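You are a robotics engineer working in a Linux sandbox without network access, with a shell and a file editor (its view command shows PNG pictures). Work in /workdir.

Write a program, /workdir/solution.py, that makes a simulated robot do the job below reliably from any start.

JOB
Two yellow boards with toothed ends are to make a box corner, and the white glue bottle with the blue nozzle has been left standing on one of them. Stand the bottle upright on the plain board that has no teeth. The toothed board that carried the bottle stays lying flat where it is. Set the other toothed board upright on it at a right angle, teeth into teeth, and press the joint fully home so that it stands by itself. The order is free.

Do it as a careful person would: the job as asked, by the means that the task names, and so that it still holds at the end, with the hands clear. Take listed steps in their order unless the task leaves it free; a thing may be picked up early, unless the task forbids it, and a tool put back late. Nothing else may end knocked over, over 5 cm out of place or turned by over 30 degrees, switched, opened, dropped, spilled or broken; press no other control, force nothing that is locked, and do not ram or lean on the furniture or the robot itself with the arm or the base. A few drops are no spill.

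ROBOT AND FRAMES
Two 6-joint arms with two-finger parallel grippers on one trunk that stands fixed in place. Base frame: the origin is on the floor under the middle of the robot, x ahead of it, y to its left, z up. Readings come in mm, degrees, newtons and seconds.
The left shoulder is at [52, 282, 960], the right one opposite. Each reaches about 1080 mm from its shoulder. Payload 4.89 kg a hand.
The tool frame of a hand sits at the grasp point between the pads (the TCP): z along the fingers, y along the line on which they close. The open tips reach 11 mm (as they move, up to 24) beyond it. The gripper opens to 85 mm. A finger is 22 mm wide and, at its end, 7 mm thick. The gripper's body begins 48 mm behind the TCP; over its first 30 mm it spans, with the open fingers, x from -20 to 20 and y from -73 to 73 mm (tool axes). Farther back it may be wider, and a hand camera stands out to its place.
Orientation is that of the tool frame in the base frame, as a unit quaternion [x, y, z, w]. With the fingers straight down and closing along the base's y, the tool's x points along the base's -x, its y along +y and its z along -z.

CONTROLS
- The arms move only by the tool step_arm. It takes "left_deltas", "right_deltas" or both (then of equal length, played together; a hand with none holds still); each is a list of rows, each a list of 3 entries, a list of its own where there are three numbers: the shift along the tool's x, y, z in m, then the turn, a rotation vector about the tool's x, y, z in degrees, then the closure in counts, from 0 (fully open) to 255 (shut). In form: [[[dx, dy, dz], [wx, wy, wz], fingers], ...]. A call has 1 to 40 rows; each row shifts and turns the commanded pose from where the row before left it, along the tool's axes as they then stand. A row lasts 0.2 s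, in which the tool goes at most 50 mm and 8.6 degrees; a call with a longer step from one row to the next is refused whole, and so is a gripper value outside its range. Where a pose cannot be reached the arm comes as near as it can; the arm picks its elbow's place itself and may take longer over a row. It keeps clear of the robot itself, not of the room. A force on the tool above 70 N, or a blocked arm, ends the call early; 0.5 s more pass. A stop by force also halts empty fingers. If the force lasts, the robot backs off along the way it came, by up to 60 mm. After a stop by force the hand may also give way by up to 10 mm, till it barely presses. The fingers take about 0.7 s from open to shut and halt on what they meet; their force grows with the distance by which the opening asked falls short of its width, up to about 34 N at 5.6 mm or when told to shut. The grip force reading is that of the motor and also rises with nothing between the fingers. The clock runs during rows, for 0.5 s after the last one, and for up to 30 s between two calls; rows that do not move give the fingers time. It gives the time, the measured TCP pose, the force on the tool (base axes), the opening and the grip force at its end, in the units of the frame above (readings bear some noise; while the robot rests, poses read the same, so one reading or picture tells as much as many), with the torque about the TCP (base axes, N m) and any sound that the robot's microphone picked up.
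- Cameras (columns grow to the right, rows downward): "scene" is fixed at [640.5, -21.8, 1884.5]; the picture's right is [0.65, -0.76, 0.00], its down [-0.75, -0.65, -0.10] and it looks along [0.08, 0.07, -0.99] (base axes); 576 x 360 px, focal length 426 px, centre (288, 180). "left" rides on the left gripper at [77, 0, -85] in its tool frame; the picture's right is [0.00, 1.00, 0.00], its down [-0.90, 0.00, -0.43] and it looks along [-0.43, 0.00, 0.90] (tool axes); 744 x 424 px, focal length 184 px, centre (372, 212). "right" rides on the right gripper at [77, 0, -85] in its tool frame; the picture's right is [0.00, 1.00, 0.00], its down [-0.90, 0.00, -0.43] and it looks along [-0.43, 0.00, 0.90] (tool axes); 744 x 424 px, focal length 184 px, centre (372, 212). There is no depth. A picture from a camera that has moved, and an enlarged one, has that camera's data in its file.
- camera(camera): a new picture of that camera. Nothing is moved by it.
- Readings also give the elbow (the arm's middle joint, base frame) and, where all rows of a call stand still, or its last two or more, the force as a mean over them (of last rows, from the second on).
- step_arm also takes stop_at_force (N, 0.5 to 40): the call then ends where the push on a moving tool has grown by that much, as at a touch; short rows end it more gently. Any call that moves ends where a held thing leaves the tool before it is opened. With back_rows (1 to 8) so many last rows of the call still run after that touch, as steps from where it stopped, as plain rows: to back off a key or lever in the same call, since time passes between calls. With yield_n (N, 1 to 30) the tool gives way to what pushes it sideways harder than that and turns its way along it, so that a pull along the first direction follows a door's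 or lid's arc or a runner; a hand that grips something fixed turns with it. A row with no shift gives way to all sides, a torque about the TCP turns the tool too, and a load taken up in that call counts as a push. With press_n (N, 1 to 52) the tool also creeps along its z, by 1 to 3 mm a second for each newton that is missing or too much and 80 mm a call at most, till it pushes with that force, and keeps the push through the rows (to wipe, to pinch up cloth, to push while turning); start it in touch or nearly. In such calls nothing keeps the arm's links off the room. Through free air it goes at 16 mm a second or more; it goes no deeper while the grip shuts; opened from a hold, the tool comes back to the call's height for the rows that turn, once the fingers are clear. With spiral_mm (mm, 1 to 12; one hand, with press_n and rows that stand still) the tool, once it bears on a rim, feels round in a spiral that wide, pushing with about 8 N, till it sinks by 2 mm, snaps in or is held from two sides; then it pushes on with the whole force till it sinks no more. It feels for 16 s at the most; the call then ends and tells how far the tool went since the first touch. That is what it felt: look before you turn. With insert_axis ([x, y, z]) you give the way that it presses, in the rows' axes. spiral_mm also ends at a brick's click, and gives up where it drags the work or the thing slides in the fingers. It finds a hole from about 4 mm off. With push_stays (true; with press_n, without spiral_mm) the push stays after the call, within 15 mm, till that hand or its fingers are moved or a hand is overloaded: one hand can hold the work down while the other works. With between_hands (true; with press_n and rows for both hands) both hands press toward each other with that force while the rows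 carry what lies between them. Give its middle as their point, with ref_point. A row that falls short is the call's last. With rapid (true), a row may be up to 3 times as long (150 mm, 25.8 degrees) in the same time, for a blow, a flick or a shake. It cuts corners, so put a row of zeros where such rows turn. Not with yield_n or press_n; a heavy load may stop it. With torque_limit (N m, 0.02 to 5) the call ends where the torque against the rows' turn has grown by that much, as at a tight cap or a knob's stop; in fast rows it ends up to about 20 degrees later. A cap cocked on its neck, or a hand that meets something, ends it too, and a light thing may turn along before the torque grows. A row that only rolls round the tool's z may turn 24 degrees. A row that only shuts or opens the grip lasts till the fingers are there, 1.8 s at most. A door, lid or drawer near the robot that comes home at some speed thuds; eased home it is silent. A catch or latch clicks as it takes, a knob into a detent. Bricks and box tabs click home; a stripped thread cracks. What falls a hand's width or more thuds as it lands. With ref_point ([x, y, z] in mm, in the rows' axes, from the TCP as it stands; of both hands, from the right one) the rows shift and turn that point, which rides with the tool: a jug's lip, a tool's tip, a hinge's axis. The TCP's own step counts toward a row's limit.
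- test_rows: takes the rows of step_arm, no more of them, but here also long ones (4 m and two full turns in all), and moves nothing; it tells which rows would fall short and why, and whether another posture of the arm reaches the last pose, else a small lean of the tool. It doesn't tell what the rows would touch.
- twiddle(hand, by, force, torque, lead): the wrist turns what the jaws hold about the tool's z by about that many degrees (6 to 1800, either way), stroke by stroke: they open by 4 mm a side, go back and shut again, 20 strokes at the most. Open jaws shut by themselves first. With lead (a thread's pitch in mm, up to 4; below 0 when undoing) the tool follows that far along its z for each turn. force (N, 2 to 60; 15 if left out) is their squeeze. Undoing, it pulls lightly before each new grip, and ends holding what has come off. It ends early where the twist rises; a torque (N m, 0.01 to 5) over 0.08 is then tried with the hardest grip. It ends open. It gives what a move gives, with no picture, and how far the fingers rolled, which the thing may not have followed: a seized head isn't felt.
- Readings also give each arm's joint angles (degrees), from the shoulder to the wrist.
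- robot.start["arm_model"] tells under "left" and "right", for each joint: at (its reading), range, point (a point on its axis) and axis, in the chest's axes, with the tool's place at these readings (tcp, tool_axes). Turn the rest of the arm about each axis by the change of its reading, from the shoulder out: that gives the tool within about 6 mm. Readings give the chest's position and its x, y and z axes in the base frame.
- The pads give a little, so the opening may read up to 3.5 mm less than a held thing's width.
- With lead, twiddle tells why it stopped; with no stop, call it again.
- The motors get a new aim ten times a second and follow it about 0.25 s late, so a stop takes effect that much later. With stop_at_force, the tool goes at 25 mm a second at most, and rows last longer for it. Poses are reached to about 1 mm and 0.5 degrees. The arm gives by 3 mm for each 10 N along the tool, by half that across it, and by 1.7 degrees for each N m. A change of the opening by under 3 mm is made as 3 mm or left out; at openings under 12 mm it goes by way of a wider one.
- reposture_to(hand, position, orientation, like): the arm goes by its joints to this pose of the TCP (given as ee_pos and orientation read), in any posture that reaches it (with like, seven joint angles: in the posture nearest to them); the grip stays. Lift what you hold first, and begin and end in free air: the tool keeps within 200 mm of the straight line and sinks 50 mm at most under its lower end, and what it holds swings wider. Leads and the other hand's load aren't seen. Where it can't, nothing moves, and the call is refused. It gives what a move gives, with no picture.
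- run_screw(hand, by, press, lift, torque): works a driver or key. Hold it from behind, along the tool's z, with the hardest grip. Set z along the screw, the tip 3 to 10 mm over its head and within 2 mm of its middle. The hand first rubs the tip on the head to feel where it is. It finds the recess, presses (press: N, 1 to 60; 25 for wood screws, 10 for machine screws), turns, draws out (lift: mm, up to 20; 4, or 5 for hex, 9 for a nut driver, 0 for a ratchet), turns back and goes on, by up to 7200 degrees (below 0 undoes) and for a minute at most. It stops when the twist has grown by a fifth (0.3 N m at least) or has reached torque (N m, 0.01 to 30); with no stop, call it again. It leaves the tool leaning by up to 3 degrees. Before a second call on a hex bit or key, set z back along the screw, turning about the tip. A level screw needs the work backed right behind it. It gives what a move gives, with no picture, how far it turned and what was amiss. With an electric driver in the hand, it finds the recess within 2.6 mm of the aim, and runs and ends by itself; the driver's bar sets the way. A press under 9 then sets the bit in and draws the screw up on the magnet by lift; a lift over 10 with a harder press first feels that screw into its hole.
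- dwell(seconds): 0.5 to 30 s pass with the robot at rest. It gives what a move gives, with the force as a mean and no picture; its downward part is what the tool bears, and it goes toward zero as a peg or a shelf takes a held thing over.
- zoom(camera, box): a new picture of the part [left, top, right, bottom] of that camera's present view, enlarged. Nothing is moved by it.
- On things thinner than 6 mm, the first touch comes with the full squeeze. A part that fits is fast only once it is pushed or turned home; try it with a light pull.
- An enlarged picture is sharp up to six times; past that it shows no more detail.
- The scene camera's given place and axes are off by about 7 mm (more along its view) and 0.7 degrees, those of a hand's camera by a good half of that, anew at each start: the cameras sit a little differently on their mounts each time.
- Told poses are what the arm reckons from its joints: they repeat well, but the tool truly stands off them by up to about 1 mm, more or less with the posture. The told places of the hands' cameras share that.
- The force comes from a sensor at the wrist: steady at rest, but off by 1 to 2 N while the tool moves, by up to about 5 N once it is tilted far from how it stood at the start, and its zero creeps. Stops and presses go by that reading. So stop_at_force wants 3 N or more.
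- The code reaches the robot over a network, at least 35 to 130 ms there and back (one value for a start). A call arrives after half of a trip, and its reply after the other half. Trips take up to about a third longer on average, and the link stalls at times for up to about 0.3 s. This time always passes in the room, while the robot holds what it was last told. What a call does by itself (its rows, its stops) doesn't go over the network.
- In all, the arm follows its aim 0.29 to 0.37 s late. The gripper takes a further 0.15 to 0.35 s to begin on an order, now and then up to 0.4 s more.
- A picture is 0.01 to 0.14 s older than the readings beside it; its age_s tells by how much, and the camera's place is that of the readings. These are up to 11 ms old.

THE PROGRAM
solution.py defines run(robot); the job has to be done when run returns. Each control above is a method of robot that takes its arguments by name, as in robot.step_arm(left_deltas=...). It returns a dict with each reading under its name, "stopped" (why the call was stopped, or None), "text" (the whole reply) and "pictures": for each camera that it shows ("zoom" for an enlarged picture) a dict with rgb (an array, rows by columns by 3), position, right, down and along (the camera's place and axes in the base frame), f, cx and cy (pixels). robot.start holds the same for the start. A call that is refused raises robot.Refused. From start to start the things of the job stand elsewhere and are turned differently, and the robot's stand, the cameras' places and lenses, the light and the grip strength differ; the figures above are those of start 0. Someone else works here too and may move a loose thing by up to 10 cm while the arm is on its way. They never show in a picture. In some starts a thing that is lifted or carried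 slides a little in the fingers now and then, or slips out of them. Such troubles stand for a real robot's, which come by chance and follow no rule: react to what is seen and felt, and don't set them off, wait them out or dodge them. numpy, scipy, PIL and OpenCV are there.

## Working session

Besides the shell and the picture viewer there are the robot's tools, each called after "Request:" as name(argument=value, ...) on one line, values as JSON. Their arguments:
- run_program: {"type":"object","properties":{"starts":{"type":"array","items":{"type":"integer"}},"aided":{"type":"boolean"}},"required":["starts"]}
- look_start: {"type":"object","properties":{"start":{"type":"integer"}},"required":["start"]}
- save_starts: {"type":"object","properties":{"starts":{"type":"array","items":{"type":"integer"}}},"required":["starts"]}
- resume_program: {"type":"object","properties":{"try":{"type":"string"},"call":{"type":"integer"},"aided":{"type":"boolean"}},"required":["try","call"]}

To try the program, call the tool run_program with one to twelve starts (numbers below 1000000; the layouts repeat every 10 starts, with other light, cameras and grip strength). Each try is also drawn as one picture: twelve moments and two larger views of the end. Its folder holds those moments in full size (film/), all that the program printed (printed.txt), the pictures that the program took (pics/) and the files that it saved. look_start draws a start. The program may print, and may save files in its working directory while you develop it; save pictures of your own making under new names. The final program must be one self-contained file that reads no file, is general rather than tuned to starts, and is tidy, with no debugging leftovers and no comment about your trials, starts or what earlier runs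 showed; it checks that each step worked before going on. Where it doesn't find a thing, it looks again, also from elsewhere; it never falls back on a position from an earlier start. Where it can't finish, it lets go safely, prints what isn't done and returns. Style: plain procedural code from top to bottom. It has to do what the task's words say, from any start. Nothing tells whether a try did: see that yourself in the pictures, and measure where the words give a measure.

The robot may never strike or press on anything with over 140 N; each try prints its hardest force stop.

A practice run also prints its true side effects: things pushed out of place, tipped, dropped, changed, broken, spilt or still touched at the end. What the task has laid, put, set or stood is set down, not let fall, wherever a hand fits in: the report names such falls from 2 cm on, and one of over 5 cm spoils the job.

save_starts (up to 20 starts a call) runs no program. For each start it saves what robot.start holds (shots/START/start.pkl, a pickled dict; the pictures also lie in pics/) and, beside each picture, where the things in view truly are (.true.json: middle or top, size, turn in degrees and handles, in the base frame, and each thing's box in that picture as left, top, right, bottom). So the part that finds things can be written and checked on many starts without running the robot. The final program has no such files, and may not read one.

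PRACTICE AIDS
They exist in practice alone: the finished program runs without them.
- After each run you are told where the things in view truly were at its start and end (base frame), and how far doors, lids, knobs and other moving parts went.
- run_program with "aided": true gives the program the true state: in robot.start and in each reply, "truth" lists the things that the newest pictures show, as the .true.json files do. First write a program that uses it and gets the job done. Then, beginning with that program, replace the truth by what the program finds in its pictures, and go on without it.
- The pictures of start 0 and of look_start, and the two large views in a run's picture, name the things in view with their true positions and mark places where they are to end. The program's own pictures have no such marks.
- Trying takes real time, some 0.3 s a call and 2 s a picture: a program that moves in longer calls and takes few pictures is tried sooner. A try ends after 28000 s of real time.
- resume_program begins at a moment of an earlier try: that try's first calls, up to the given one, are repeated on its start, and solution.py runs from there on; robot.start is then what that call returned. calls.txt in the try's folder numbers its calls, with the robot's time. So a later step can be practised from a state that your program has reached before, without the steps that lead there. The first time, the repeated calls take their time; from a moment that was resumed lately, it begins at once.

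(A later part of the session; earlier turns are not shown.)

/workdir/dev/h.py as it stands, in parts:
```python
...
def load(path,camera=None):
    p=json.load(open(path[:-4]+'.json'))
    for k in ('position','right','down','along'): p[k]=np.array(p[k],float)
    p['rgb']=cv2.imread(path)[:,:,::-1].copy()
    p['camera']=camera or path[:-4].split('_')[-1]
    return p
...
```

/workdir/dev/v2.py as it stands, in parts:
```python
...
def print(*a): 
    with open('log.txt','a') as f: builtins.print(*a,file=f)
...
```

Request:
run_program(starts=[1,9,11,7,0,2,3,4,5,6,8,10])

```text
start 1: the program ran to its end; ended at 133 s after 96 calls; force stops 0; side effects: none; picture: runs/050_start1/film.png
truly, at the start (base frame, mm): glue bottle middle [710.0, -20.0, 976.0], turned -90.0 degrees; uncut blank middle [798.0, 259.0, 879.0], turned 178.0 degrees; yellow pine side board middle [697.0, -60.0, 879.0], turned -90.0 degrees
truly, at the end (base frame, mm): glue bottle middle [799.0, 259.0, 976.0], turned -74.0 degrees; uncut blank middle [798.0, 259.0, 879.0], turned 178.0 degrees; yellow pine side board middle [697.0, -60.0, 879.0], turned -90.0 degrees; yellow pine end board middle [865.0, -283.0, 879.0], turned 90.0 degrees

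start 9: the program ran to its end; ended at 208 s after 162 calls; force stops 0; side effects: glue tipped; glue was dropped, not set down; glue bottle was let fall 9 cm into its place; picture: runs/050_start9/film.png
truly, at the start (base frame, mm): glue bottle middle [710.0, 30.0, 976.0], turned -90.0 degrees; uncut blank middle [761.0, 308.0, 879.0], turned -148.0 degrees; yellow pine side board middle [697.0, -10.0, 879.0], turned -90.0 degrees
truly, at the end (base frame, mm): glue bottle middle [848.0, 108.0, 891.0], turned -151.0 degrees; uncut blank middle [761.0, 308.0, 879.0], turned -148.0 degrees; yellow pine side board middle [689.0, -12.0, 879.0], turned -86.0 degrees; yellow pine end board middle [865.0, -233.0, 879.0], turned 90.0 degrees
Not done: the bottle is not seen standing on the plain board.
Not done: the toothed boards are not joined.

start 11: the program ran to its end; ended at 104 s after 72 calls; force stops 0; side effects: none; picture: runs/050_start11/film.png
truly, at the start (base frame, mm): glue bottle middle [710.0, -20.0, 976.0], turned -90.0 degrees; uncut blank middle [798.0, 259.0, 879.0], turned 179.0 degrees; yellow pine side board middle [697.0, -60.0, 879.0], turned -90.0 degrees; yellow pine end board middle [865.0, -283.0, 879.0], turned 90.0 degrees
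truly, at the end (base frame, mm): glue bottle middle [790.0, 232.0, 976.0], turned -78.0 degrees; uncut blank middle [798.0, 259.0, 879.0], turned 178.0 degrees; yellow pine side board middle [697.0, -60.0, 879.0], turned -90.0 degrees; yellow pine end board middle [865.0, -283.0, 879.0], turned 90.0 degrees

start 7: the program ran to its end; ended at 114 s after 78 calls; force stops 0; side effects: none; picture: runs/050_start7/film.png
truly, at the start (base frame, mm): glue bottle middle [710.0, 30.0, 976.0], turned -90.0 degrees; uncut blank middle [854.0, 377.0, 879.0], turned 51.0 degrees; yellow pine side board middle [697.0, -10.0, 879.0], turned -90.0 degrees; yellow pine end board middle [865.0, -233.0, 879.0], turned 90.0 degrees
truly, at the end (base frame, mm): glue bottle middle [852.0, 382.0, 976.0], turned -151.0 degrees; uncut blank middle [854.0, 377.0, 879.0], turned 52.0 degrees; yellow pine side board middle [697.0, -10.0, 879.0], turned -90.0 degrees; yellow pine end board middle [865.0, -233.0, 879.0], turned 90.0 degrees

start 0: the program ran to its end; ended at 128 s after 75 calls; force stops 0; side effects: none; picture: runs/050_start0/film.png
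truly, at the start (base frame, mm): glue bottle middle [710.0, 30.0, 976.0], turned -90.0 degrees; uncut blank middle [760.0, 303.0, 879.0], turned 12.0 degrees; yellow pine side board middle [697.0, -10.0, 879.0], turned -90.0 degrees
truly, at the end (base frame, mm): glue bottle middle [763.0, 275.0, 976.0], turned 29.0 degrees; uncut blank middle [760.0, 303.0, 879.0], turned 12.0 degrees; yellow pine side board middle [697.0, -10.0, 879.0], turned -90.0 degrees; yellow pine end board middle [865.0, -233.0, 879.0], turned 90.0 degrees

start 2: the program ran to its end; ended at 218 s after 145 calls; force stops 0; side effects: glue tipped; picture: runs/050_start2/film.png
truly, at the start (base frame, mm): glue bottle middle [760.0, 30.0, 976.0], turned -90.0 degrees; uncut blank middle [809.0, 482.0, 879.0], turned -72.0 degrees; yellow pine side board middle [747.0, -10.0, 879.0], turned -90.0 degrees; yellow pine end board middle [915.0, -233.0, 879.0], turned 90.0 degrees
truly, at the end (base frame, mm): glue bottle middle [885.0, 283.0, 902.0], turned 32.0 degrees; uncut blank middle [787.0, 516.0, 879.0], turned -77.0 degrees; yellow pine side board middle [747.0, -10.0, 879.0], turned -90.0 degrees; throat plate middle [1320.0, 256.0, 863.0], turned -90.0 degrees; yellow pine end board middle [915.0, -233.0, 879.0], turned 90.0 degrees
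Not done: the bottle is not seen standing on the plain board.
Not done: the toothed boards are not joined.

start 3: the program ran to its end; ended at 128 s after 97 calls; force stops 0; side effects: none; picture: runs/050_start3/film.png
truly, at the start (base frame, mm): glue bottle middle [710.0, 30.0, 976.0], turned -90.0 degrees; uncut blank middle [762.0, 277.0, 879.0], turned -152.0 degrees; yellow pine side board middle [697.0, -10.0, 879.0], turned -90.0 degrees
truly, at the end (base frame, mm): glue bottle middle [762.0, 276.0, 976.0], turned -164.0 degrees; uncut blank middle [762.0, 277.0, 879.0], turned -152.0 degrees; yellow pine side board middle [697.0, -10.0, 879.0], turned -90.0 degrees; yellow pine end board middle [865.0, -233.0, 879.0], turned 90.0 degrees

start 4: the program ran to its end; ended at 222 s after 153 calls; force stops 0; side effects: none; picture: runs/050_start4/film.png
truly, at the start (base frame, mm): glue bottle middle [660.0, -20.0, 976.0], turned -90.0 degrees; uncut blank middle [744.0, 406.0, 879.0], turned -60.0 degrees; yellow pine side board middle [647.0, -60.0, 879.0], turned -90.0 degrees; yellow pine end board middle [815.0, -283.0, 879.0], turned 90.0 degrees
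truly, at the end (base frame, mm): glue bottle middle [719.0, 438.0, 976.0], turned 33.0 degrees; uncut blank middle [722.0, 433.0, 879.0], turned -62.0 degrees; yellow pine side board middle [647.0, -60.0, 879.0], turned -90.0 degrees; yellow pine end board middle [815.0, -283.0, 879.0], turned 90.0 degrees

start 5: the program ran to its end; ended at 133 s after 88 calls; force stops 0; side effects: none; picture: runs/050_start5/film.png
truly, at the start (base frame, mm): glue bottle middle [710.0, -20.0, 976.0], turned -90.0 degrees; uncut blank middle [745.0, 256.0, 879.0], turned 89.0 degrees; yellow pine side board middle [697.0, -60.0, 879.0], turned -90.0 degrees; yellow pine end board middle [865.0, -283.0, 879.0], turned 90.0 degrees
truly, at the end (base frame, mm): glue bottle middle [744.0, 260.0, 976.0], turned -72.0 degrees; uncut blank middle [745.0, 256.0, 879.0], turned 89.0 degrees; yellow pine side board middle [697.0, -60.0, 879.0], turned -90.0 degrees; yellow pine end board middle [865.0, -283.0, 879.0], turned 90.0 degrees

start 6: the program ran to its end; ended at 222 s after 149 calls; force stops 0; side effects: glue tipped; blank was pushed out of place; glue was dropped, not set down; glue bottle was let fall 5 cm into its place; picture: runs/050_start6/film.png
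truly, at the start (base frame, mm): glue bottle middle [760.0, 80.0, 976.0], turned -90.0 degrees; uncut blank middle [863.0, 329.0, 879.0], turned 109.0 degrees; yellow pine side board middle [747.0, 40.0, 879.0], turned -90.0 degrees
truly, at the end (base frame, mm): glue bottle middle [863.0, 190.0, 891.0], turned -164.0 degrees; uncut blank middle [853.0, 392.0, 879.0], turned 97.0 degrees; yellow pine side board middle [747.0, 38.0, 879.0], turned -90.0 degrees; yellow pine end board middle [915.0, -183.0, 879.0], turned 90.0 degrees
Not done: the bottle is not seen standing on the plain board.
Not done: the toothed boards are not joined.

start 8: the program ran to its end; ended at 135 s after 100 calls; force stops 0; side effects: none; picture: runs/050_start8/film.png
truly, at the start (base frame, mm): glue bottle middle [760.0, 80.0, 976.0], turned -90.0 degrees; uncut blank middle [822.0, 318.0, 879.0], turned 52.0 degrees; yellow pine side board middle [747.0, 40.0, 879.0], turned -90.0 degrees
truly, at the end (base frame, mm): glue bottle middle [823.0, 319.0, 976.0], turned -159.0 degrees; uncut blank middle [823.0, 319.0, 879.0], turned 53.0 degrees; yellow pine side board middle [747.0, 40.0, 879.0], turned -90.0 degrees; yellow pine end board middle [915.0, -183.0, 879.0], turned 90.0 degrees

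start 10: the program ran to its end; ended at 132 s after 100 calls; force stops 0; side effects: none; picture: runs/050_start10/film.png
truly, at the start (base frame, mm): glue bottle middle [710.0, 30.0, 976.0], turned -90.0 degrees; uncut blank middle [760.0, 303.0, 879.0], turned 12.0 degrees; yellow pine side board middle [697.0, -10.0, 879.0], turned -90.0 degrees; yellow pine end board middle [865.0, -233.0, 879.0], turned 90.0 degrees
truly, at the end (base frame, mm): glue bottle middle [762.0, 302.0, 976.0], turned -71.0 degrees; uncut blank middle [760.0, 303.0, 879.0], turned 12.0 degrees; yellow pine side board middle [697.0, -10.0, 879.0], turned -90.0 degrees; yellow pine end board middle [865.0, -233.0, 879.0], turned 90.0 degrees
```

```bash
cd /workdir && for s in 9 2 6; do echo "=== $s"; sed -n '/FAULT/,$p' runs/050_start$s/log.txt | cut -c1-170 | grep -v ' plain ' | head -75; done
```

```text
=== 9
  42.8 FAULT laid down [741.26, 198.66, 0.0] 304.77 False
  43.7 move left [740.9, 198.7, 1020.1] off [0.0, 0.0, -0.2] [-0.11, 0.11, -0.02] F [0.4, -1.1, -0.7] w 85.1 
  46.1 move left [702.9, 199.3, 1218.4] off [-0.31, 0.52, -0.08] [0.0, 0.0, 0.0] F [0.8, -1.0, -0.5] w 85.1 
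  47.8 move left [599.9, 219.9, 1230.0] off [-0.1, -0.1, 0.0] [-0.02, 0.21, 0.11] F [0.2, -0.5, -0.1] w 85.1 
  47.8 survey [760.43, 307.24, 878.96] None
  47.8 fallen scene [725.87, 213.39, 891.46] [0.63, -0.77, -0.1] [0.24]
  55.5 move left [790.9, 135.4, 989.2] off [0.7, 0.57, 0.72] [-0.03, -0.48, -0.11] F [-0.9, 0.0, -0.5] w 85.1 
  55.5 fallen left [726.01, 204.61, 932.0] [0.62, -0.72, -0.3] [0.1]
  57.5 move left [771.1, 152.5, 988.8] off [0.2, -0.26, 0.32] [-0.09, 0.43, -0.04] F [-0.3, -0.1, -0.5] w 85.1 
  63.4 move left [771.2, 151.8, 889.5] off [0.1, -0.7, 12.7] [-0.05, -0.1, -0.01] F [-0.4, 0.6, 0.2] w 85.1 stopped in row 27 (left hand): the force on the tool changed b
  64.4 move left [771.2, 151.9, 896.1] off [0.0, 0.1, -0.4] [0.0, 0.0, 0.0] F [0.0, 0.8, -1.2] w 85.1 
  66.7 move left [771.2, 151.8, 896.2] off [0.0, -0.1, 0.1] [-0.1, 0.05, 0.02] F [0.3, 0.7, -0.7] w 41.1 
  69.1 move left [771.3, 151.3, 941.7] off [0.1, -0.5, 1.22] [0.1, -0.27, 0.37] F [0.4, 0.2, -0.6] w 39.2 
  74.0 move left [770.7, 152.7, 979.7] off [-0.5, 0.9, -0.78] [0.42, 0.18, -0.03] F [-1.3, 1.4, -3.7] w 39.2 
  74.0 held [10.5, -0.19, -60.44, -28.84] 0.26
  76.2 move left [771.0, 152.9, 961.9] off [0.3, 0.2, 0.19] [-0.39, -0.03, -0.02] F [-1.7, 2.3, -4.8] w 38.9 
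  76.2 held [24.58, -0.44, -62.23, -6.26] 0.22
  77.8 move left [767.1, 186.9, 964.9] off [-0.65, -0.28, -0.12] [0.3, -0.01, -0.12] F [-1.7, 2.2, -4.3] w 38.9 
  77.8 held [24.72, -0.2, -62.64, -6.4] 0.21
  79.5 move left [764.8, 221.2, 965.4] off [0.84, 0.02, -0.09] [-0.16, 0.04, 0.1] F [-1.2, 1.6, -4.3] w 38.9 
  79.5 held [24.2, -0.38, -62.15, -6.5] 0.21
  81.1 move left [760.9, 255.6, 964.8] off [-0.61, 0.32, -0.17] [0.3, 0.01, -0.44] F [-1.9, 0.9, -4.1] w 37.7 
  81.1 held [18.13, -0.59, -60.25, -13.01] 0.22
  82.6 move left [761.0, 255.7, 959.6] off [0.1, 0.1, 51.12] [-0.11, -0.02, 0.11] F [-1.3, 1.7, -1.5] w 0.0 stopped in row 4 (left hand): the force on the tool changed by
  84.5 move left [761.0, 255.7, 959.5] off [0.0, 0.0, -0.1] [0.0, 0.0, 0.0] F [-1.4, 1.6, -1.3] w 85.1 
  87.9 move left [732.4, 362.0, 1217.8] off [-0.64, 0.33, -0.68] [0.0, 0.0, 0.0] F [-1.9, 1.6, -1.9] w 85.1 
  92.7 move left [600.5, 219.3, 1231.5] off [0.5, -0.7, 1.5] [-0.31, -0.01, 0.41] F [0.2, -0.3, -0.1] w 85.1 
  92.7 survey [760.57, 307.32, 878.96] None
  92.7 fallen scene [804.51, 184.37, 895.86] [0.49, -0.87, -0.02] [0.1, 0.11]
  99.4 move left [852.1, 96.0, 987.2] off [-2.2, 0.63, -1.28] [-0.02, -0.38, -33.73] F [-0.1, 0.0, -0.5] w 85.1 
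 100.2 move left [852.0, 95.8, 987.0] off [-0.1, -0.2, -0.2] [0.01, 0.01, -0.08] F [-0.1, -0.1, -0.7] w 85.1 
 101.1 move left [849.9, 93.5, 994.9] off [1.52, 34.99, -223.58] [-0.26, -0.24, 0.04] F [0.0, -0.7, -1.1] w 85.1 
 104.6 move left [599.7, 219.2, 1230.6] off [-0.3, -0.8, 0.6] [0.13, -0.01, -0.09] F [0.5, -0.9, -0.7] w 85.1 
 104.6 survey [760.87, 307.26, 878.96] None
 104.6 fallen scene [804.5, 184.37, 896.18] [0.49, -0.87, -0.02] [0.1, 0.11]
 111.2 move left [852.4, 97.5, 987.1] off [-1.88, 2.14, -1.38] [-0.22, -0.65, -33.02] F [-0.6, -0.8, -0.7] w 85.1 
 112.1 move left [852.4, 97.5, 986.7] off [0.0, 0.0, -0.4] [0.1, 0.09, -0.07] F [-0.5, -0.1, -0.8] w 85.1 
 112.9 move left [850.9, 95.9, 994.3] off [1.87, 35.41, -224.18] [-0.18, -0.3, -0.13] F [0.6, -0.2, -0.8] w 85.1 
 116.5 move left [599.4, 219.4, 1231.4] off [-0.6, -0.6, 1.4] [0.11, -0.15, 0.02] F [0.5, 0.4, -1.0] w 85.1 
 116.5 survey [760.66, 307.25, 878.96] None
 116.5 fallen scene [803.01, 183.03, 902.25] [0.49, -0.87, -0.01] [0.1, 0.1]
 123.0 move left [851.0, 95.3, 986.4] off [-2.39, 0.95, -2.08] [-0.16, -0.17, -34.06] F [-0.6, -0.5, 0.6] w 85.1 
 123.9 move left [850.9, 95.4, 986.4] off [-0.1, 0.1, 0.0] [0.01, 0.16, 0.03] F [-0.4, -0.6, 0.3] w 85.1 
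 124.7 move left [848.7, 93.1, 993.8] off [0.62, 34.86, -224.68] [-0.19, -0.49, -0.0] F [-0.8, 0.4, -1.7] w 85.1 
 128.3 move left [599.2, 219.7, 1231.1] off [-0.8, -0.3, 1.1] [0.34, 0.1, 0.07] F [0.8, -1.5, -0.6] w 85.1 
 128.3 survey [760.71, 307.55, 878.96] None
 128.3 fallen scene [804.49, 184.38, 895.91] [0.49, -0.87, -0.02] [0.1, 0.1]
 134.9 move left [853.2, 95.4, 988.3] off [-1.09, 0.03, -0.18] [0.05, -0.67, -33.95] F [-0.3, 0.1, -1.2] w 85.1 
 135.8 move left [853.0, 95.4, 988.1] off [-0.2, 0.0, -0.2] [0.0, 0.03, -0.16] F [0.0, 0.1, -0.7] w 85.1 
 136.6 move left [850.3, 93.1, 995.9] off [1.61, 34.93, -222.58] [-0.09, -0.24, -0.04] F [-0.4, -0.7, -0.4] w 85.1 
 140.3 move left [600.6, 221.1, 1230.1] off [0.6, 1.1, 0.1] [-0.25, -0.15, 0.07] F [0.0, -0.5, -0.2] w 85.1 
 140.3 survey [760.36, 307.39, 878.96] None
 140.3 fallen scene [803.04, 183.06, 902.2] [0.49, -0.87, -0.01] [0.1, 0.12]
 146.8 move left [850.8, 94.7, 986.7] off [-2.6, 0.33, -1.78] [-0.31, -0.24, -33.9] F [0.0, 0.3, -0.1] w 85.1 
 147.7 move left [850.7, 94.8, 986.7] off [-0.1, 0.1, 0.0] [0.08, 0.08, 0.01] F [-0.1, 0.2, -0.1] w 85.1 
 148.6 move left [848.6, 93.4, 994.6] off [0.82, 35.62, -223.88] [-0.18, -0.3, -0.13] F [-0.2, 0.2, -0.1] w 85.1 
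 152.1 move left [599.6, 219.0, 1230.4] off [-0.4, -1.0, 0.4] [0.34, -0.49, 0.07] F [0.2, -0.6, -0.2] w 85.1 
 152.1 survey [760.77, 307.41, 878.96] None
 152.1 fallen scene [803.02, 183.04, 902.33] [0.49, -0.87, -0.01] [0.1, 0.1]
 158.7 move left [849.1, 94.5, 986.3] off [-4.29, 0.15, -2.18] [-0.24, -0.24, -33.32] F [-0.1, -0.2, -1.3] w 85.1 
 159.5 move left [848.9, 94.5, 986.4] off [-0.2, 0.0, 0.1] [0.01, 0.01, -0.08] F [0.1, -0.1, -1.3] w 85.1 
 160.4 move left [847.1, 92.6, 993.8] off [0.96, 35.13, -224.68] [-0.1, -0.22, -0.12] F [-0.6, 0.2, -0.8] w 85.1 
 163.9 move left [600.1, 219.5, 1230.5] off [0.1, -0.5, 0.5] [-0.25, 0.1, 0.07] F [0.9, -0.9, -0.8] w 85.1 
 163.9 survey [760.37, 307.47, 878.96] None
 163.9 fallen scene [803.01, 183.03, 902.32] [0.49, -0.87, -0.01] [0.1, 0.12]
 170.7 move left [851.7, 97.0, 986.7] off [-1.68, 2.65, -1.78] [0.08, -0.45, -33.13] F [0.0, -0.4, -0.6] w 85.1 
 171.6 move left [851.5, 97.0, 986.7] off [-0.2, 0.0, 0.0] [0.0, 0.03, -0.16] F [-0.1, -0.5, -0.8] w 85.1 
 172.4 move left [848.4, 94.9, 994.8] off [0.08, 35.36, -223.68] [-0.1, -0.25, 0.04] F [0.3, -0.5, -0.1] w 85.1 
 176.0 move left [599.7, 219.7, 1229.4] off [-0.3, -0.3, -0.6] [-0.02, -0.26, 0.11] F [1.1, -0.6, -0.5] w 85.1 
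 176.0 survey [760.36, 307.45, 878.96] None
 176.0 fallen scene [804.49, 184.36, 895.91] [0.49, -0.87, -0.02] [0.1, 0.11]
 182.6 move left [851.4, 96.3, 987.4] off [-2.88, 0.95, -1.08] [-0.19, -0.44, -33.65] F [0.6, -0.2, -0.2] w 85.1 
 183.4 move left [851.3, 96.4, 987.3] off [-0.1, 0.1, -0.1] [-0.08, 0.08, 0.01] F [0.3, -0.4, -0.5] w 85.1 
 184.3 move left [849.0, 93.8, 994.8] off [1.09, 34.22, -223.68] [-0.01, -0.16, -0.03] F [0.0, -0.2, -0.4] w 85.1 
 187.8 move left [599.0, 218.6, 1230.6] off [-1.0, -1.4, 0.6] [-0.02, -0.15, 0.11] F [1.1, 0.0, -0.3] w 85.1 
=== 2
  43.7 FAULT laid down [793.71, 355.34, 0.0] 167.21 False
  44.6 move left [794.0, 355.3, 1021.8] off [0.0, 0.0, 0.0] [0.0, 0.0, 0.0] F [-1.1, 0.0, -0.5] w 85.1 
  47.1 move left [756.2, 355.5, 1218.8] off [-0.11, 0.38, -0.06] [0.0, 0.0, 0.0] F [-1.3, -0.3, -1.0] w 85.1 
  49.2 move left [600.2, 220.5, 1230.6] off [0.2, 0.5, 0.6] [-0.36, 0.1, 0.05] F [-0.5, 0.1, -0.7] w 85.1 
  49.2 survey [809.21, 481.52, 879.33] None
  49.2 fallen scene [858.15, 337.97, 916.57] [-1.0, -0.02, -0.05] [0.11]
  53.2 move left [756.8, 336.0, 989.6] off [0.51, 0.21, 0.74] [0.03, 0.08, -0.06] F [-1.6, 0.5, -0.2] w 85.1 
  53.2 fallen left [858.59, 338.9, 915.64] [-1.0, -0.03, -0.08] [0.12]
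  55.3 move left [786.5, 337.3, 988.5] off [-0.36, 0.44, -0.36] [-0.07, -0.17, 0.11] F [-1.8, -0.7, -0.1] w 85.1 
  60.6 move left [786.4, 337.6, 902.8] off [-0.1, 0.3, 26.3] [-0.0, 0.02, -0.0] F [-1.3, 0.4, 0.5] w 85.1 stopped in row 24 (left hand): the force on the tool changed by 
  61.7 move left [786.3, 337.6, 909.5] off [-0.1, 0.0, -0.3] [0.0, -0.02, 0.0] F [-1.3, -0.1, -0.9] w 85.1 
  64.1 move left [786.3, 336.8, 912.9] off [0.0, -0.8, 3.4] [0.41, 0.01, 0.31] F [-0.4, -1.3, 5.4] w 43.1 
  68.8 move left [786.2, 337.3, 937.6] off [-0.1, 0.5, -3.26] [-0.01, 0.05, -0.48] F [0.4, -1.0, 0.9] w 40.0 
  73.7 move left [786.4, 337.8, 980.7] off [0.1, 1.0, -0.16] [-0.14, 0.19, 0.07] F [-0.1, 1.0, -3.0] w 40.0 
  73.7 held [15.29, -5.25, -65.48, -11.73] 0.46
  76.0 move left [786.0, 337.5, 966.3] off [-0.4, -0.3, -0.04] [-0.21, -0.02, -0.02] F [0.7, 1.3, -2.3] w 40.0 
  76.0 held [16.29, -5.39, -65.74, 0.23] 0.63
  77.8 move left [789.8, 369.9, 966.5] off [0.05, 0.18, -0.04] [0.15, 0.0, 0.02] F [0.5, 1.4, -2.4] w 40.0 
  77.8 held [16.42, -5.48, -65.7, 0.64] 0.6
  79.6 move left [793.0, 401.9, 967.0] off [-0.48, -0.29, 0.63] [0.04, -0.03, 0.14] F [-0.6, 0.7, -1.7] w 40.0 
  79.6 held [15.87, -5.24, -65.71, 0.43] 0.79
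  81.4 move left [797.6, 434.2, 966.2] off [0.68, 0.21, -0.25] [0.15, 0.02, -0.15] F [-0.5, 1.2, -2.6] w 40.0 
  81.4 held [15.9, -5.59, -65.63, -0.04] 0.65
  83.5 move left [797.8, 434.3, 956.2] off [0.2, 0.1, 47.34] [-0.1, -0.03, 0.03] F [-0.2, 0.8, 1.0] w 40.0 stopped in row 6 (left hand): the force on the tool changed by 
  85.2 move left [797.7, 434.4, 956.3] off [-0.1, 0.1, 0.1] [0.0, 0.0, 0.0] F [-0.1, 0.8, 0.8] w 85.1 
  88.7 move left [744.8, 529.8, 1217.6] off [-0.85, -0.22, -1.26] [0.04, 0.06, 0.04] F [-0.1, 1.1, 0.6] w 85.1 
  93.8 move left [600.0, 220.4, 1230.8] off [0.0, 0.4, 0.8] [-0.49, -0.01, 0.14] F [-1.4, 0.8, -0.2] w 85.1 
  93.8 survey [787.41, 515.94, 879.33] None
  93.8 fallen scene [876.77, 358.08, 841.49] [0.33, -0.9, 0.27] [0.31]
 102.4 move left [910.7, 266.4, 989.6] off [-0.13, 0.56, 0.74] [0.28, -0.43, -18.54] F [-0.5, 0.1, 1.2] w 85.1 
 103.3 move left [910.6, 266.5, 989.4] off [-0.1, 0.1, -0.2] [0.0, 0.0, 0.0] F [-0.6, -0.1, 1.0] w 85.1 
 104.2 move left [908.5, 263.8, 996.5] off [-2.39, 35.29, -222.36] [-0.16, -0.16, -0.03] F [-0.1, 0.2, 0.5] w 85.1 
 108.1 move left [599.6, 219.9, 1230.4] off [-0.4, -0.1, 0.4] [-0.25, -0.01, 0.07] F [-1.1, 0.4, -0.5] w 85.1 
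 108.1 survey [787.43, 516.4, 879.33] None
 108.1 fallen scene [876.97, 358.08, 841.27] [0.33, -0.9, 0.27] [0.31]
 115.0 move left [910.7, 267.0, 988.9] off [-0.27, 1.18, 0.04] [0.09, -0.27, -18.64] F [-0.5, 0.8, 0.9] w 85.1 
 115.9 move left [910.4, 267.1, 989.0] off [-0.3, 0.1, 0.1] [-0.08, 0.08, 0.01] F [-0.7, 0.5, 0.7] w 85.1 
 116.8 move left [908.3, 264.1, 996.6] off [-2.79, 34.55, -222.26] [0.07, -0.22, -0.12] F [-0.1, 0.5, 1.3] w 85.1 
 120.6 move left [599.2, 218.9, 1229.7] off [-0.8, -1.1, -0.3] [0.07, -0.15, 0.25] F [-0.5, 0.0, -0.2] w 85.1 
 120.6 survey [787.12, 516.48, 879.33] None
 120.6 fallen scene [876.97, 358.05, 841.21] [0.33, -0.9, 0.27] [0.31]
 127.6 move left [910.7, 265.6, 988.3] off [-0.3, -0.2, -0.56] [0.15, -0.15, -18.8] F [-0.5, -0.2, 0.5] w 85.1 
 128.5 move left [910.2, 265.5, 988.3] off [-0.5, -0.1, 0.0] [-0.08, 0.08, 0.01] F [-0.6, -0.2, 0.5] w 85.1 
 129.4 move left [908.8, 262.8, 996.2] off [-2.19, 34.99, -222.66] [-0.15, -0.48, -0.08] F [-0.5, 0.9, 0.3] w 85.1 
 133.2 move left [599.9, 218.8, 1230.3] off [-0.1, -1.2, 0.3] [-0.09, 0.1, -0.13] F [-0.6, 0.7, -0.3] w 85.1 
 133.2 survey [787.14, 516.13, 879.33] None
 133.2 fallen scene [876.94, 358.05, 841.24] [0.33, -0.9, 0.27] [0.31]
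 140.1 move left [909.4, 269.3, 988.7] off [-1.58, 3.5, -0.16] [0.24, -0.2, -17.99] F [-0.2, -0.1, 1.2] w 85.1 
 141.1 move left [909.3, 269.3, 988.7] off [-0.1, 0.0, 0.0] [0.0, 0.0, 0.0] F [0.1, -0.1, 1.1] w 85.1 
 142.0 move left [907.8, 266.1, 996.2] off [-2.57, 34.77, -222.66] [-0.09, -0.23, -0.12] F [-0.5, 0.2, 0.3] w 85.1 
 145.8 move left [599.5, 218.6, 1229.8] off [-0.5, -1.4, -0.2] [0.18, 0.1, 0.27] F [-0.8, 0.2, 0.2] w 85.1 
 145.8 survey [787.19, 516.29, 879.33] None
 145.8 fallen scene [875.46, 358.43, 844.01] [0.33, -0.9, 0.27] [0.29]
 152.8 move left [909.2, 266.1, 989.4] off [-0.3, -0.08, 0.54] [-0.06, -0.43, -17.94] F [0.1, 0.2, 0.5] w 85.1 
 153.7 move left [909.0, 266.2, 989.6] off [-0.2, 0.1, 0.2] [0.0, 0.0, 0.0] F [0.2, 0.2, 0.8] w 85.1 
 154.6 move left [907.3, 263.2, 997.3] off [-2.48, 34.37, -221.56] [-0.07, -0.27, 0.12] F [0.4, 0.3, 0.2] w 85.1 
 158.4 move left [600.5, 221.2, 1230.4] off [0.5, 1.2, 0.4] [-0.13, -0.01, 0.09] F [-0.6, -0.3, -0.4] w 85.1 
 158.4 survey [787.62, 515.97, 879.33] None
 158.4 fallen scene [877.0, 358.04, 841.15] [0.33, -0.9, 0.27] [0.31]
 165.3 move left [909.9, 265.8, 987.9] off [-1.13, 0.0, -0.96] [-0.16, -0.28, -18.4] F [0.6, -0.2, 0.7] w 85.1 
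 166.2 move left [909.9, 265.8, 987.9] off [0.0, 0.0, 0.0] [0.0, 0.0, 0.0] F [0.3, -0.2, 0.7] w 85.1 
 167.2 move left [907.3, 263.4, 995.5] off [-3.37, 34.83, -223.36] [0.0, 0.0, 0.0] F [0.1, 0.8, 0.5] w 85.1 
 171.0 move left [599.5, 218.5, 1228.9] off [-0.5, -1.5, -1.1] [-0.07, -0.49, 0.34] F [-0.3, 0.7, -0.7] w 85.1 
 171.0 survey [787.3, 516.38, 879.33] None
 171.0 fallen scene [876.68, 358.05, 841.47] [0.33, -0.9, 0.27] [0.3]
 177.9 move left [909.5, 266.2, 987.6] off [-1.3, 0.36, -1.26] [0.07, -0.14, -18.52] F [-0.5, 0.0, 0.7] w 85.1 
 178.8 move left [909.1, 266.3, 987.3] off [-0.4, 0.1, -0.3] [0.06, 0.25, -0.04] F [-0.4, -0.2, 0.7] w 85.1 
 179.7 move left [907.7, 263.4, 994.8] off [-2.74, 34.9, -224.06] [-0.23, -0.43, 0.09] F [0.3, -0.1, 1.2] w 85.1 
 183.5 move left [598.9, 220.0, 1230.1] off [-1.1, 0.0, 0.1] [0.04, -0.15, -0.23] F [-1.0, -0.1, -0.9] w 85.1 
 183.5 survey [787.16, 516.04, 879.33] None
 183.5 fallen scene [874.86, 358.79, 845.95] [0.33, -0.91, 0.27] [0.3]
 190.5 move left [907.7, 268.4, 988.6] off [-0.92, 1.96, -0.26] [0.21, -0.02, -16.96] F [-0.6, 0.8, 0.3] w 85.1 
 191.4 move left [907.4, 268.5, 988.7] off [-0.3, 0.1, 0.1] [0.0, 0.0, 0.0] F [-0.5, 0.3, 0.3] w 85.1 
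 192.3 move left [905.4, 266.0, 995.8] off [-3.95, 35.44, -223.06] [-0.07, -0.27, 0.12] F [-0.2, -0.3, 0.5] w 85.1 
 196.1 move left [600.2, 220.4, 1229.9] off [0.2, 0.4, -0.1] [-0.2, -0.37, -0.16] F [-0.7, -0.1, -0.9] w 85.1 
=== 6
  52.3 FAULT laid down [805.26, 192.65, 0.0] 93.39 False
  53.3 move left [805.2, 193.1, 1021.0] off [0.1, 0.1, 0.2] [-0.09, 0.0, -0.13] F [-1.4, 1.1, -0.4] w 84.8 
  56.0 move left [766.7, 192.1, 1218.7] off [-0.81, -0.82, -0.03] [0.0, 0.0, 0.0] F [-0.9, 1.5, -1.2] w 84.8 
  58.0 move left [599.9, 220.8, 1229.6] off [-0.1, 0.8, -0.4] [-0.09, -0.15, -0.13] F [-1.0, 0.6, -0.4] w 84.8 
  58.0 survey [863.86, 330.23, 879.2] None
  58.0 fallen scene [829.63, 151.44, 909.19] [-0.59, 0.81, -0.06] [0.23, 1.67]
  64.1 move left [770.0, 234.4, 988.7] off [0.16, 0.53, -0.03] [0.06, -0.05, 0.2] F [-0.5, 1.1, 0.3] w 84.8 
  64.1 fallen left [832.59, 154.16, 920.51] [-0.61, 0.79, -0.12] [0.13]
  66.4 move left [788.6, 210.6, 989.0] off [-0.35, -0.21, 0.27] [0.2, 0.09, -0.42] F [-0.5, 0.6, 0.4] w 84.8 
  71.8 move left [788.2, 210.5, 902.9] off [-0.4, -0.1, 25.9] [0.16, -0.18, 0.09] F [-1.4, 0.7, 1.1] w 84.8 stopped in row 24 (left hand): the force on the tool changed b
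  73.0 move left [788.2, 210.8, 909.7] off [0.0, 0.3, -0.2] [-0.16, 0.18, -0.09] F [-0.1, 0.7, 0.6] w 84.8 
  75.5 move left [788.4, 211.3, 913.2] off [0.2, 0.5, 3.5] [-0.06, -0.33, 0.2] F [-2.5, 1.4, 7.1] w 42.4 
  81.5 move left [788.8, 210.3, 938.4] off [0.4, -1.0, -2.33] [-0.1, 0.05, -0.22] F [-0.5, 0.0, 2.1] w 40.0 
  84.5 move left [788.0, 212.8, 983.3] off [-0.4, 1.5, 2.57] [38.12, 9.08, 0.42] F [-0.1, 0.8, 0.7] w 0.0 stopped in row 12 (left hand): the held thing left the tool; the
  86.5 move left [788.0, 212.8, 983.3] off [0.0, 0.0, 0.0] [-0.09, -0.07, 0.11] F [-0.5, 0.6, 0.5] w 85.1 
  89.3 move left [775.7, 266.7, 1218.6] off [0.02, -1.26, -0.13] [0.0, -0.04, -0.16] F [-1.0, 0.7, 0.9] w 85.1 
  93.7 move left [600.2, 220.0, 1230.6] off [0.2, 0.0, 0.6] [0.23, -0.15, 0.04] F [-0.1, 0.8, -0.9] w 85.1 
  93.7 survey [854.82, 393.19, 879.2] None
  93.7 fallen scene [846.52, 274.8, 876.84] [0.24, -0.97, 0.07] [0.14]
 102.7 move left [868.3, 176.5, 987.4] off [-2.72, 0.42, -1.33] [-0.23, -0.18, -6.55] F [-0.2, 0.9, -0.2] w 85.1 
 103.8 move left [868.2, 176.5, 987.3] off [-0.1, 0.0, -0.1] [-0.1, 0.09, -0.07] F [0.1, 0.7, 0.0] w 85.1 
 104.8 move left [867.1, 174.2, 995.2] off [-5.75, 34.41, -223.53] [-0.06, -0.24, -0.04] F [0.3, 0.7, -0.4] w 85.1 
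 108.7 move left [600.3, 219.7, 1229.7] off [0.3, -0.3, -0.3] [-0.13, -0.15, 0.09] F [-0.8, 1.0, -0.6] w 85.1 
 108.7 survey [854.73, 393.33, 879.2] None
 108.7 fallen scene [849.38, 275.02, 871.68] [0.24, -0.97, 0.07] [0.13]
 115.8 move left [870.4, 177.1, 986.7] off [-3.23, 0.88, -2.03] [0.16, -0.07, -7.22] F [-0.2, 1.2, -0.3] w 85.1 
 116.8 move left [870.4, 177.2, 986.7] off [0.0, 0.1, 0.0] [0.0, 0.0, 0.0] F [0.0, 1.2, -0.3] w 85.1 
 117.8 move left [868.3, 175.3, 995.0] off [-6.26, 35.76, -223.73] [0.03, -0.51, 0.07] F [-0.8, 0.6, 0.0] w 85.1 
 121.7 move left [600.9, 221.2, 1230.5] off [0.9, 1.2, 0.5] [-0.25, 0.32, 0.07] F [-0.4, 0.7, -1.2] w 85.1 
 121.7 survey [854.78, 393.56, 879.2] None
 121.7 fallen scene [847.84, 274.91, 874.46] [0.24, -0.97, 0.07] [0.14]
 128.8 move left [871.2, 175.7, 988.8] off [-1.02, -0.46, 0.07] [-0.03, -0.49, -7.37] F [0.0, 0.6, 0.2] w 85.1 
 129.8 move left [871.1, 175.7, 988.6] off [-0.1, 0.0, -0.2] [0.0, 0.0, 0.0] F [0.2, 0.8, -0.1] w 85.1 
 130.8 move left [868.9, 173.5, 996.1] off [-5.57, 35.07, -222.63] [-0.07, -0.42, 0.01] F [-0.2, 1.1, -0.3] w 85.1 
 134.7 move left [600.6, 221.0, 1230.6] off [0.6, 1.0, 0.6] [-0.22, 0.21, -0.04] F [-0.3, 1.5, -0.8] w 85.1 
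 134.7 survey [854.56, 393.33, 879.2] None
 134.7 fallen scene [848.44, 274.95, 873.31] [0.24, -0.97, 0.07] [0.13]
 141.8 move left [871.6, 177.1, 989.0] off [-1.18, 0.92, 0.27] [-0.01, -0.68, -7.21] F [-0.5, 1.0, -0.6] w 85.1 
 142.8 move left [871.5, 177.1, 988.9] off [-0.1, 0.0, -0.1] [0.15, 0.17, 0.03] F [0.0, 0.9, -0.7] w 85.1 
 143.9 move left [869.9, 174.7, 996.6] off [-5.04, 35.15, -222.13] [-0.14, -0.33, -0.06] F [-0.7, 0.9, -0.1] w 85.1 
 147.8 move left [599.9, 220.6, 1230.1] off [-0.1, 0.6, 0.1] [-0.13, -0.26, 0.09] F [-0.7, 0.7, -1.2] w 85.1 
 147.8 survey [854.74, 393.39, 879.2] None
 147.8 fallen scene [847.28, 274.86, 875.36] [0.24, -0.97, 0.07] [0.14]
 154.9 move left [869.0, 176.6, 985.9] off [-2.74, 0.48, -2.83] [0.16, 0.02, -6.91] F [-0.7, 0.7, 0.2] w 85.1 
 156.0 move left [868.9, 176.4, 986.3] off [-0.1, -0.2, 0.4] [0.0, 0.0, 0.0] F [-0.8, 0.7, -0.1] w 85.1 
 157.0 move left [867.5, 174.6, 994.0] off [-6.01, 35.84, -224.73] [-0.15, -0.32, -0.14] F [-0.8, 0.8, -0.2] w 85.1 
 160.9 move left [600.4, 220.6, 1230.5] off [0.4, 0.6, 0.5] [0.04, 0.1, -0.22] F [-0.7, 1.7, -1.2] w 85.1 
 160.9 survey [855.0, 393.42, 879.2] None
 160.9 fallen scene [846.72, 274.82, 876.44] [0.24, -0.97, 0.07] [0.14]
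 168.0 move left [869.9, 176.8, 988.5] off [-1.31, 0.7, -0.23] [-0.14, -0.37, -6.83] F [0.5, 0.7, -0.2] w 85.1 
 169.0 move left [869.6, 176.7, 988.2] off [-0.3, -0.1, -0.3] [0.0, 0.17, -0.05] F [0.6, 0.9, -0.2] w 85.1 
 170.0 move left [868.2, 174.9, 996.5] off [-5.69, 35.26, -222.23] [-0.06, -0.58, -0.02] F [0.0, 0.5, -0.7] w 85.1 
 173.9 move left [600.4, 220.1, 1230.3] off [0.4, 0.1, 0.3] [-0.22, 0.1, -0.04] F [-0.6, 1.5, -0.6] w 85.1 
 173.9 survey [854.74, 393.46, 879.2] None
 173.9 fallen scene [848.37, 274.94, 873.37] [0.24, -0.97, 0.07] [0.13]
 181.3 move left [871.0, 177.9, 987.5] off [-1.74, 1.72, -1.23] [0.01, -0.14, -6.97] F [-0.6, 0.4, -0.4] w 85.1 
 182.3 move left [870.9, 177.9, 987.9] off [-0.1, 0.0, 0.4] [0.0, 0.0, 0.0] F [-0.6, 0.8, -0.2] w 85.1 
 183.3 move left [869.2, 175.4, 995.6] off [-5.95, 34.85, -223.13] [0.04, -0.64, -0.11] F [-0.8, 0.8, 0.2] w 85.1 
 187.2 move left [600.3, 221.0, 1230.4] off [0.3, 1.0, 0.4] [-0.22, -0.01, -0.04] F [-1.0, 0.8, -1.4] w 85.1 
 187.2 survey [854.99, 393.12, 879.2] None
 187.2 fallen scene [847.71, 274.91, 874.77] [0.24, -0.97, 0.07] [0.14]
 194.3 move left [869.9, 176.5, 988.0] off [-2.19, 0.35, -0.73] [0.01, -0.12, -7.14] F [0.2, 0.9, -0.2] w 85.1 
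 195.4 move left [869.7, 176.6, 988.0] off [-0.2, 0.1, 0.0] [0.0, 0.0, 0.0] F [0.2, 1.0, -0.3] w 85.1 
 196.4 move left [867.8, 174.4, 996.4] off [-6.1, 35.16, -222.33] [0.03, -0.48, -0.08] F [-0.4, 0.7, -1.0] w 85.1 
 200.3 move left [601.0, 220.5, 1230.3] off [1.0, 0.5, 0.3] [0.22, 0.21, 0.04] F [-0.9, 0.8, -0.8] w 85.1 
 200.3 survey [854.54, 393.1, 879.2] None
 200.3 fallen scene [848.34, 274.94, 873.41] [0.24, -0.97, 0.07] [0.13]
 207.3 move left [871.0, 175.3, 988.9] off [-1.71, -0.88, 0.17] [-0.2, -0.56, -7.12] F [-0.3, 1.4, -0.1] w 85.1 
 208.3 move left [870.8, 175.4, 988.8] off [-0.2, 0.1, -0.1] [-0.0, 0.03, -0.16] F [-0.4, 1.6, -0.3] w 85.1 
 209.4 move left [869.1, 173.0, 995.9] off [-5.08, 34.56, -222.83] [-0.07, -0.24, -0.04] F [-1.0, 1.0, -0.3] w 85.1 
 213.3 move left [600.4, 220.7, 1230.3] off [0.4, 0.7, 0.3] [0.0, 0.1, 0.0] F [-1.1, 1.6, -0.9] w 85.1 
 213.3 survey [854.68, 393.46, 879.2] None
 213.3 fallen scene [849.45, 275.02, 871.39] [0.24, -0.97, 0.07] [0.13]
 220.4 move left [871.5, 177.1, 988.5] off [-2.23, 0.87, -0.23] [-0.11, -0.51, -6.81] F [-0.5, 1.0, -0.4] w 85.1 
 221.4 move left [871.2, 177.5, 988.3] off [-0.3, 0.4, -0.2] [-0.01, -0.01, 0.07] F [-0.2, 0.4, -0.5] w 85.1 
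```

```bash
cd /workdir && python3 - <<'E'
import pickle
s=pickle.load(open('shots/0/start.pkl','rb'))
for j in s['arm_model']['left']['joints'] if 'joints' in s['arm_model']['left'] else s['arm_model']['left'].items(): print(j)
print([k for k in s])
E
python3 - <<'E'
import json,glob
print(json.load(open(sorted(glob.glob('/workdir/runs/050_start2/pics/*_left.json'))[-1])))
E
```

```text
('at', [3.47, -5.86, 0.0, 89.13, 83.29, 89.99, 3.45])
('range', [[-170.0, 170.0], [-95.0, 112.0], [0.0, 0.0], [2.0, 164.0], [-66.0, 273.0], [-170.0, 170.0], [-175.0, 175.0]])
('point', [[60.0, 420.0, 0.0], [51.6, 282.3, 0.0], [51.6, 282.3, 0.0], [16.2, 415.6, 422.8], [404.8, 392.1, 468.7], [397.1, 265.3, 468.7], [497.0, 259.2, 368.7]])
('axis', [[0.0, 0.0, -1.0], [0.0606, 0.9982, 0.0], [0.0, 0.0, 0.0], [0.0606, 0.9982, 0.0], [-0.0606, -0.9982, 0.0], [0.9982, -0.0606, 0.0003], [-0.0003, 0.0001, 1.0]])
('slides', [False, False, False, False, False, False, False])
('tcp', [497.0, 259.2, 226.7])
('tool_axes', [[-1.0, 0.0004, -0.0003], [0.0004, 1.0, -0.0001], [0.0003, -0.0001, -1.0]])
['stopped', 'text', 'time_s', 'left_ee_pos', 'left_orientation', 'left_ft_force', 'left_ft_torque', 'left_gripper_width', 'left_grasp_force', 'left_joint angles', 'left_elbow', 'right_ee_pos', 'right_orientation', 'right_ft_force', 'right_ft_torque', 'right_gripper_width', 'right_grasp_force', 'right_joint angles', 'right_elbow', 'chest position', 'chest axes', 'pictures', 'arm_model']
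{'position': [496.2, 219.2, 1279.3], 'right': [0.0029, 1.0, -0.0004], 'down': [0.6741, -0.0016, 0.7386], 'along': [0.7386, -0.0024, -0.6741], 'f': 184.3, 'cx': 372.0, 'cy': 212.0, 'age_s': 0.031}
```

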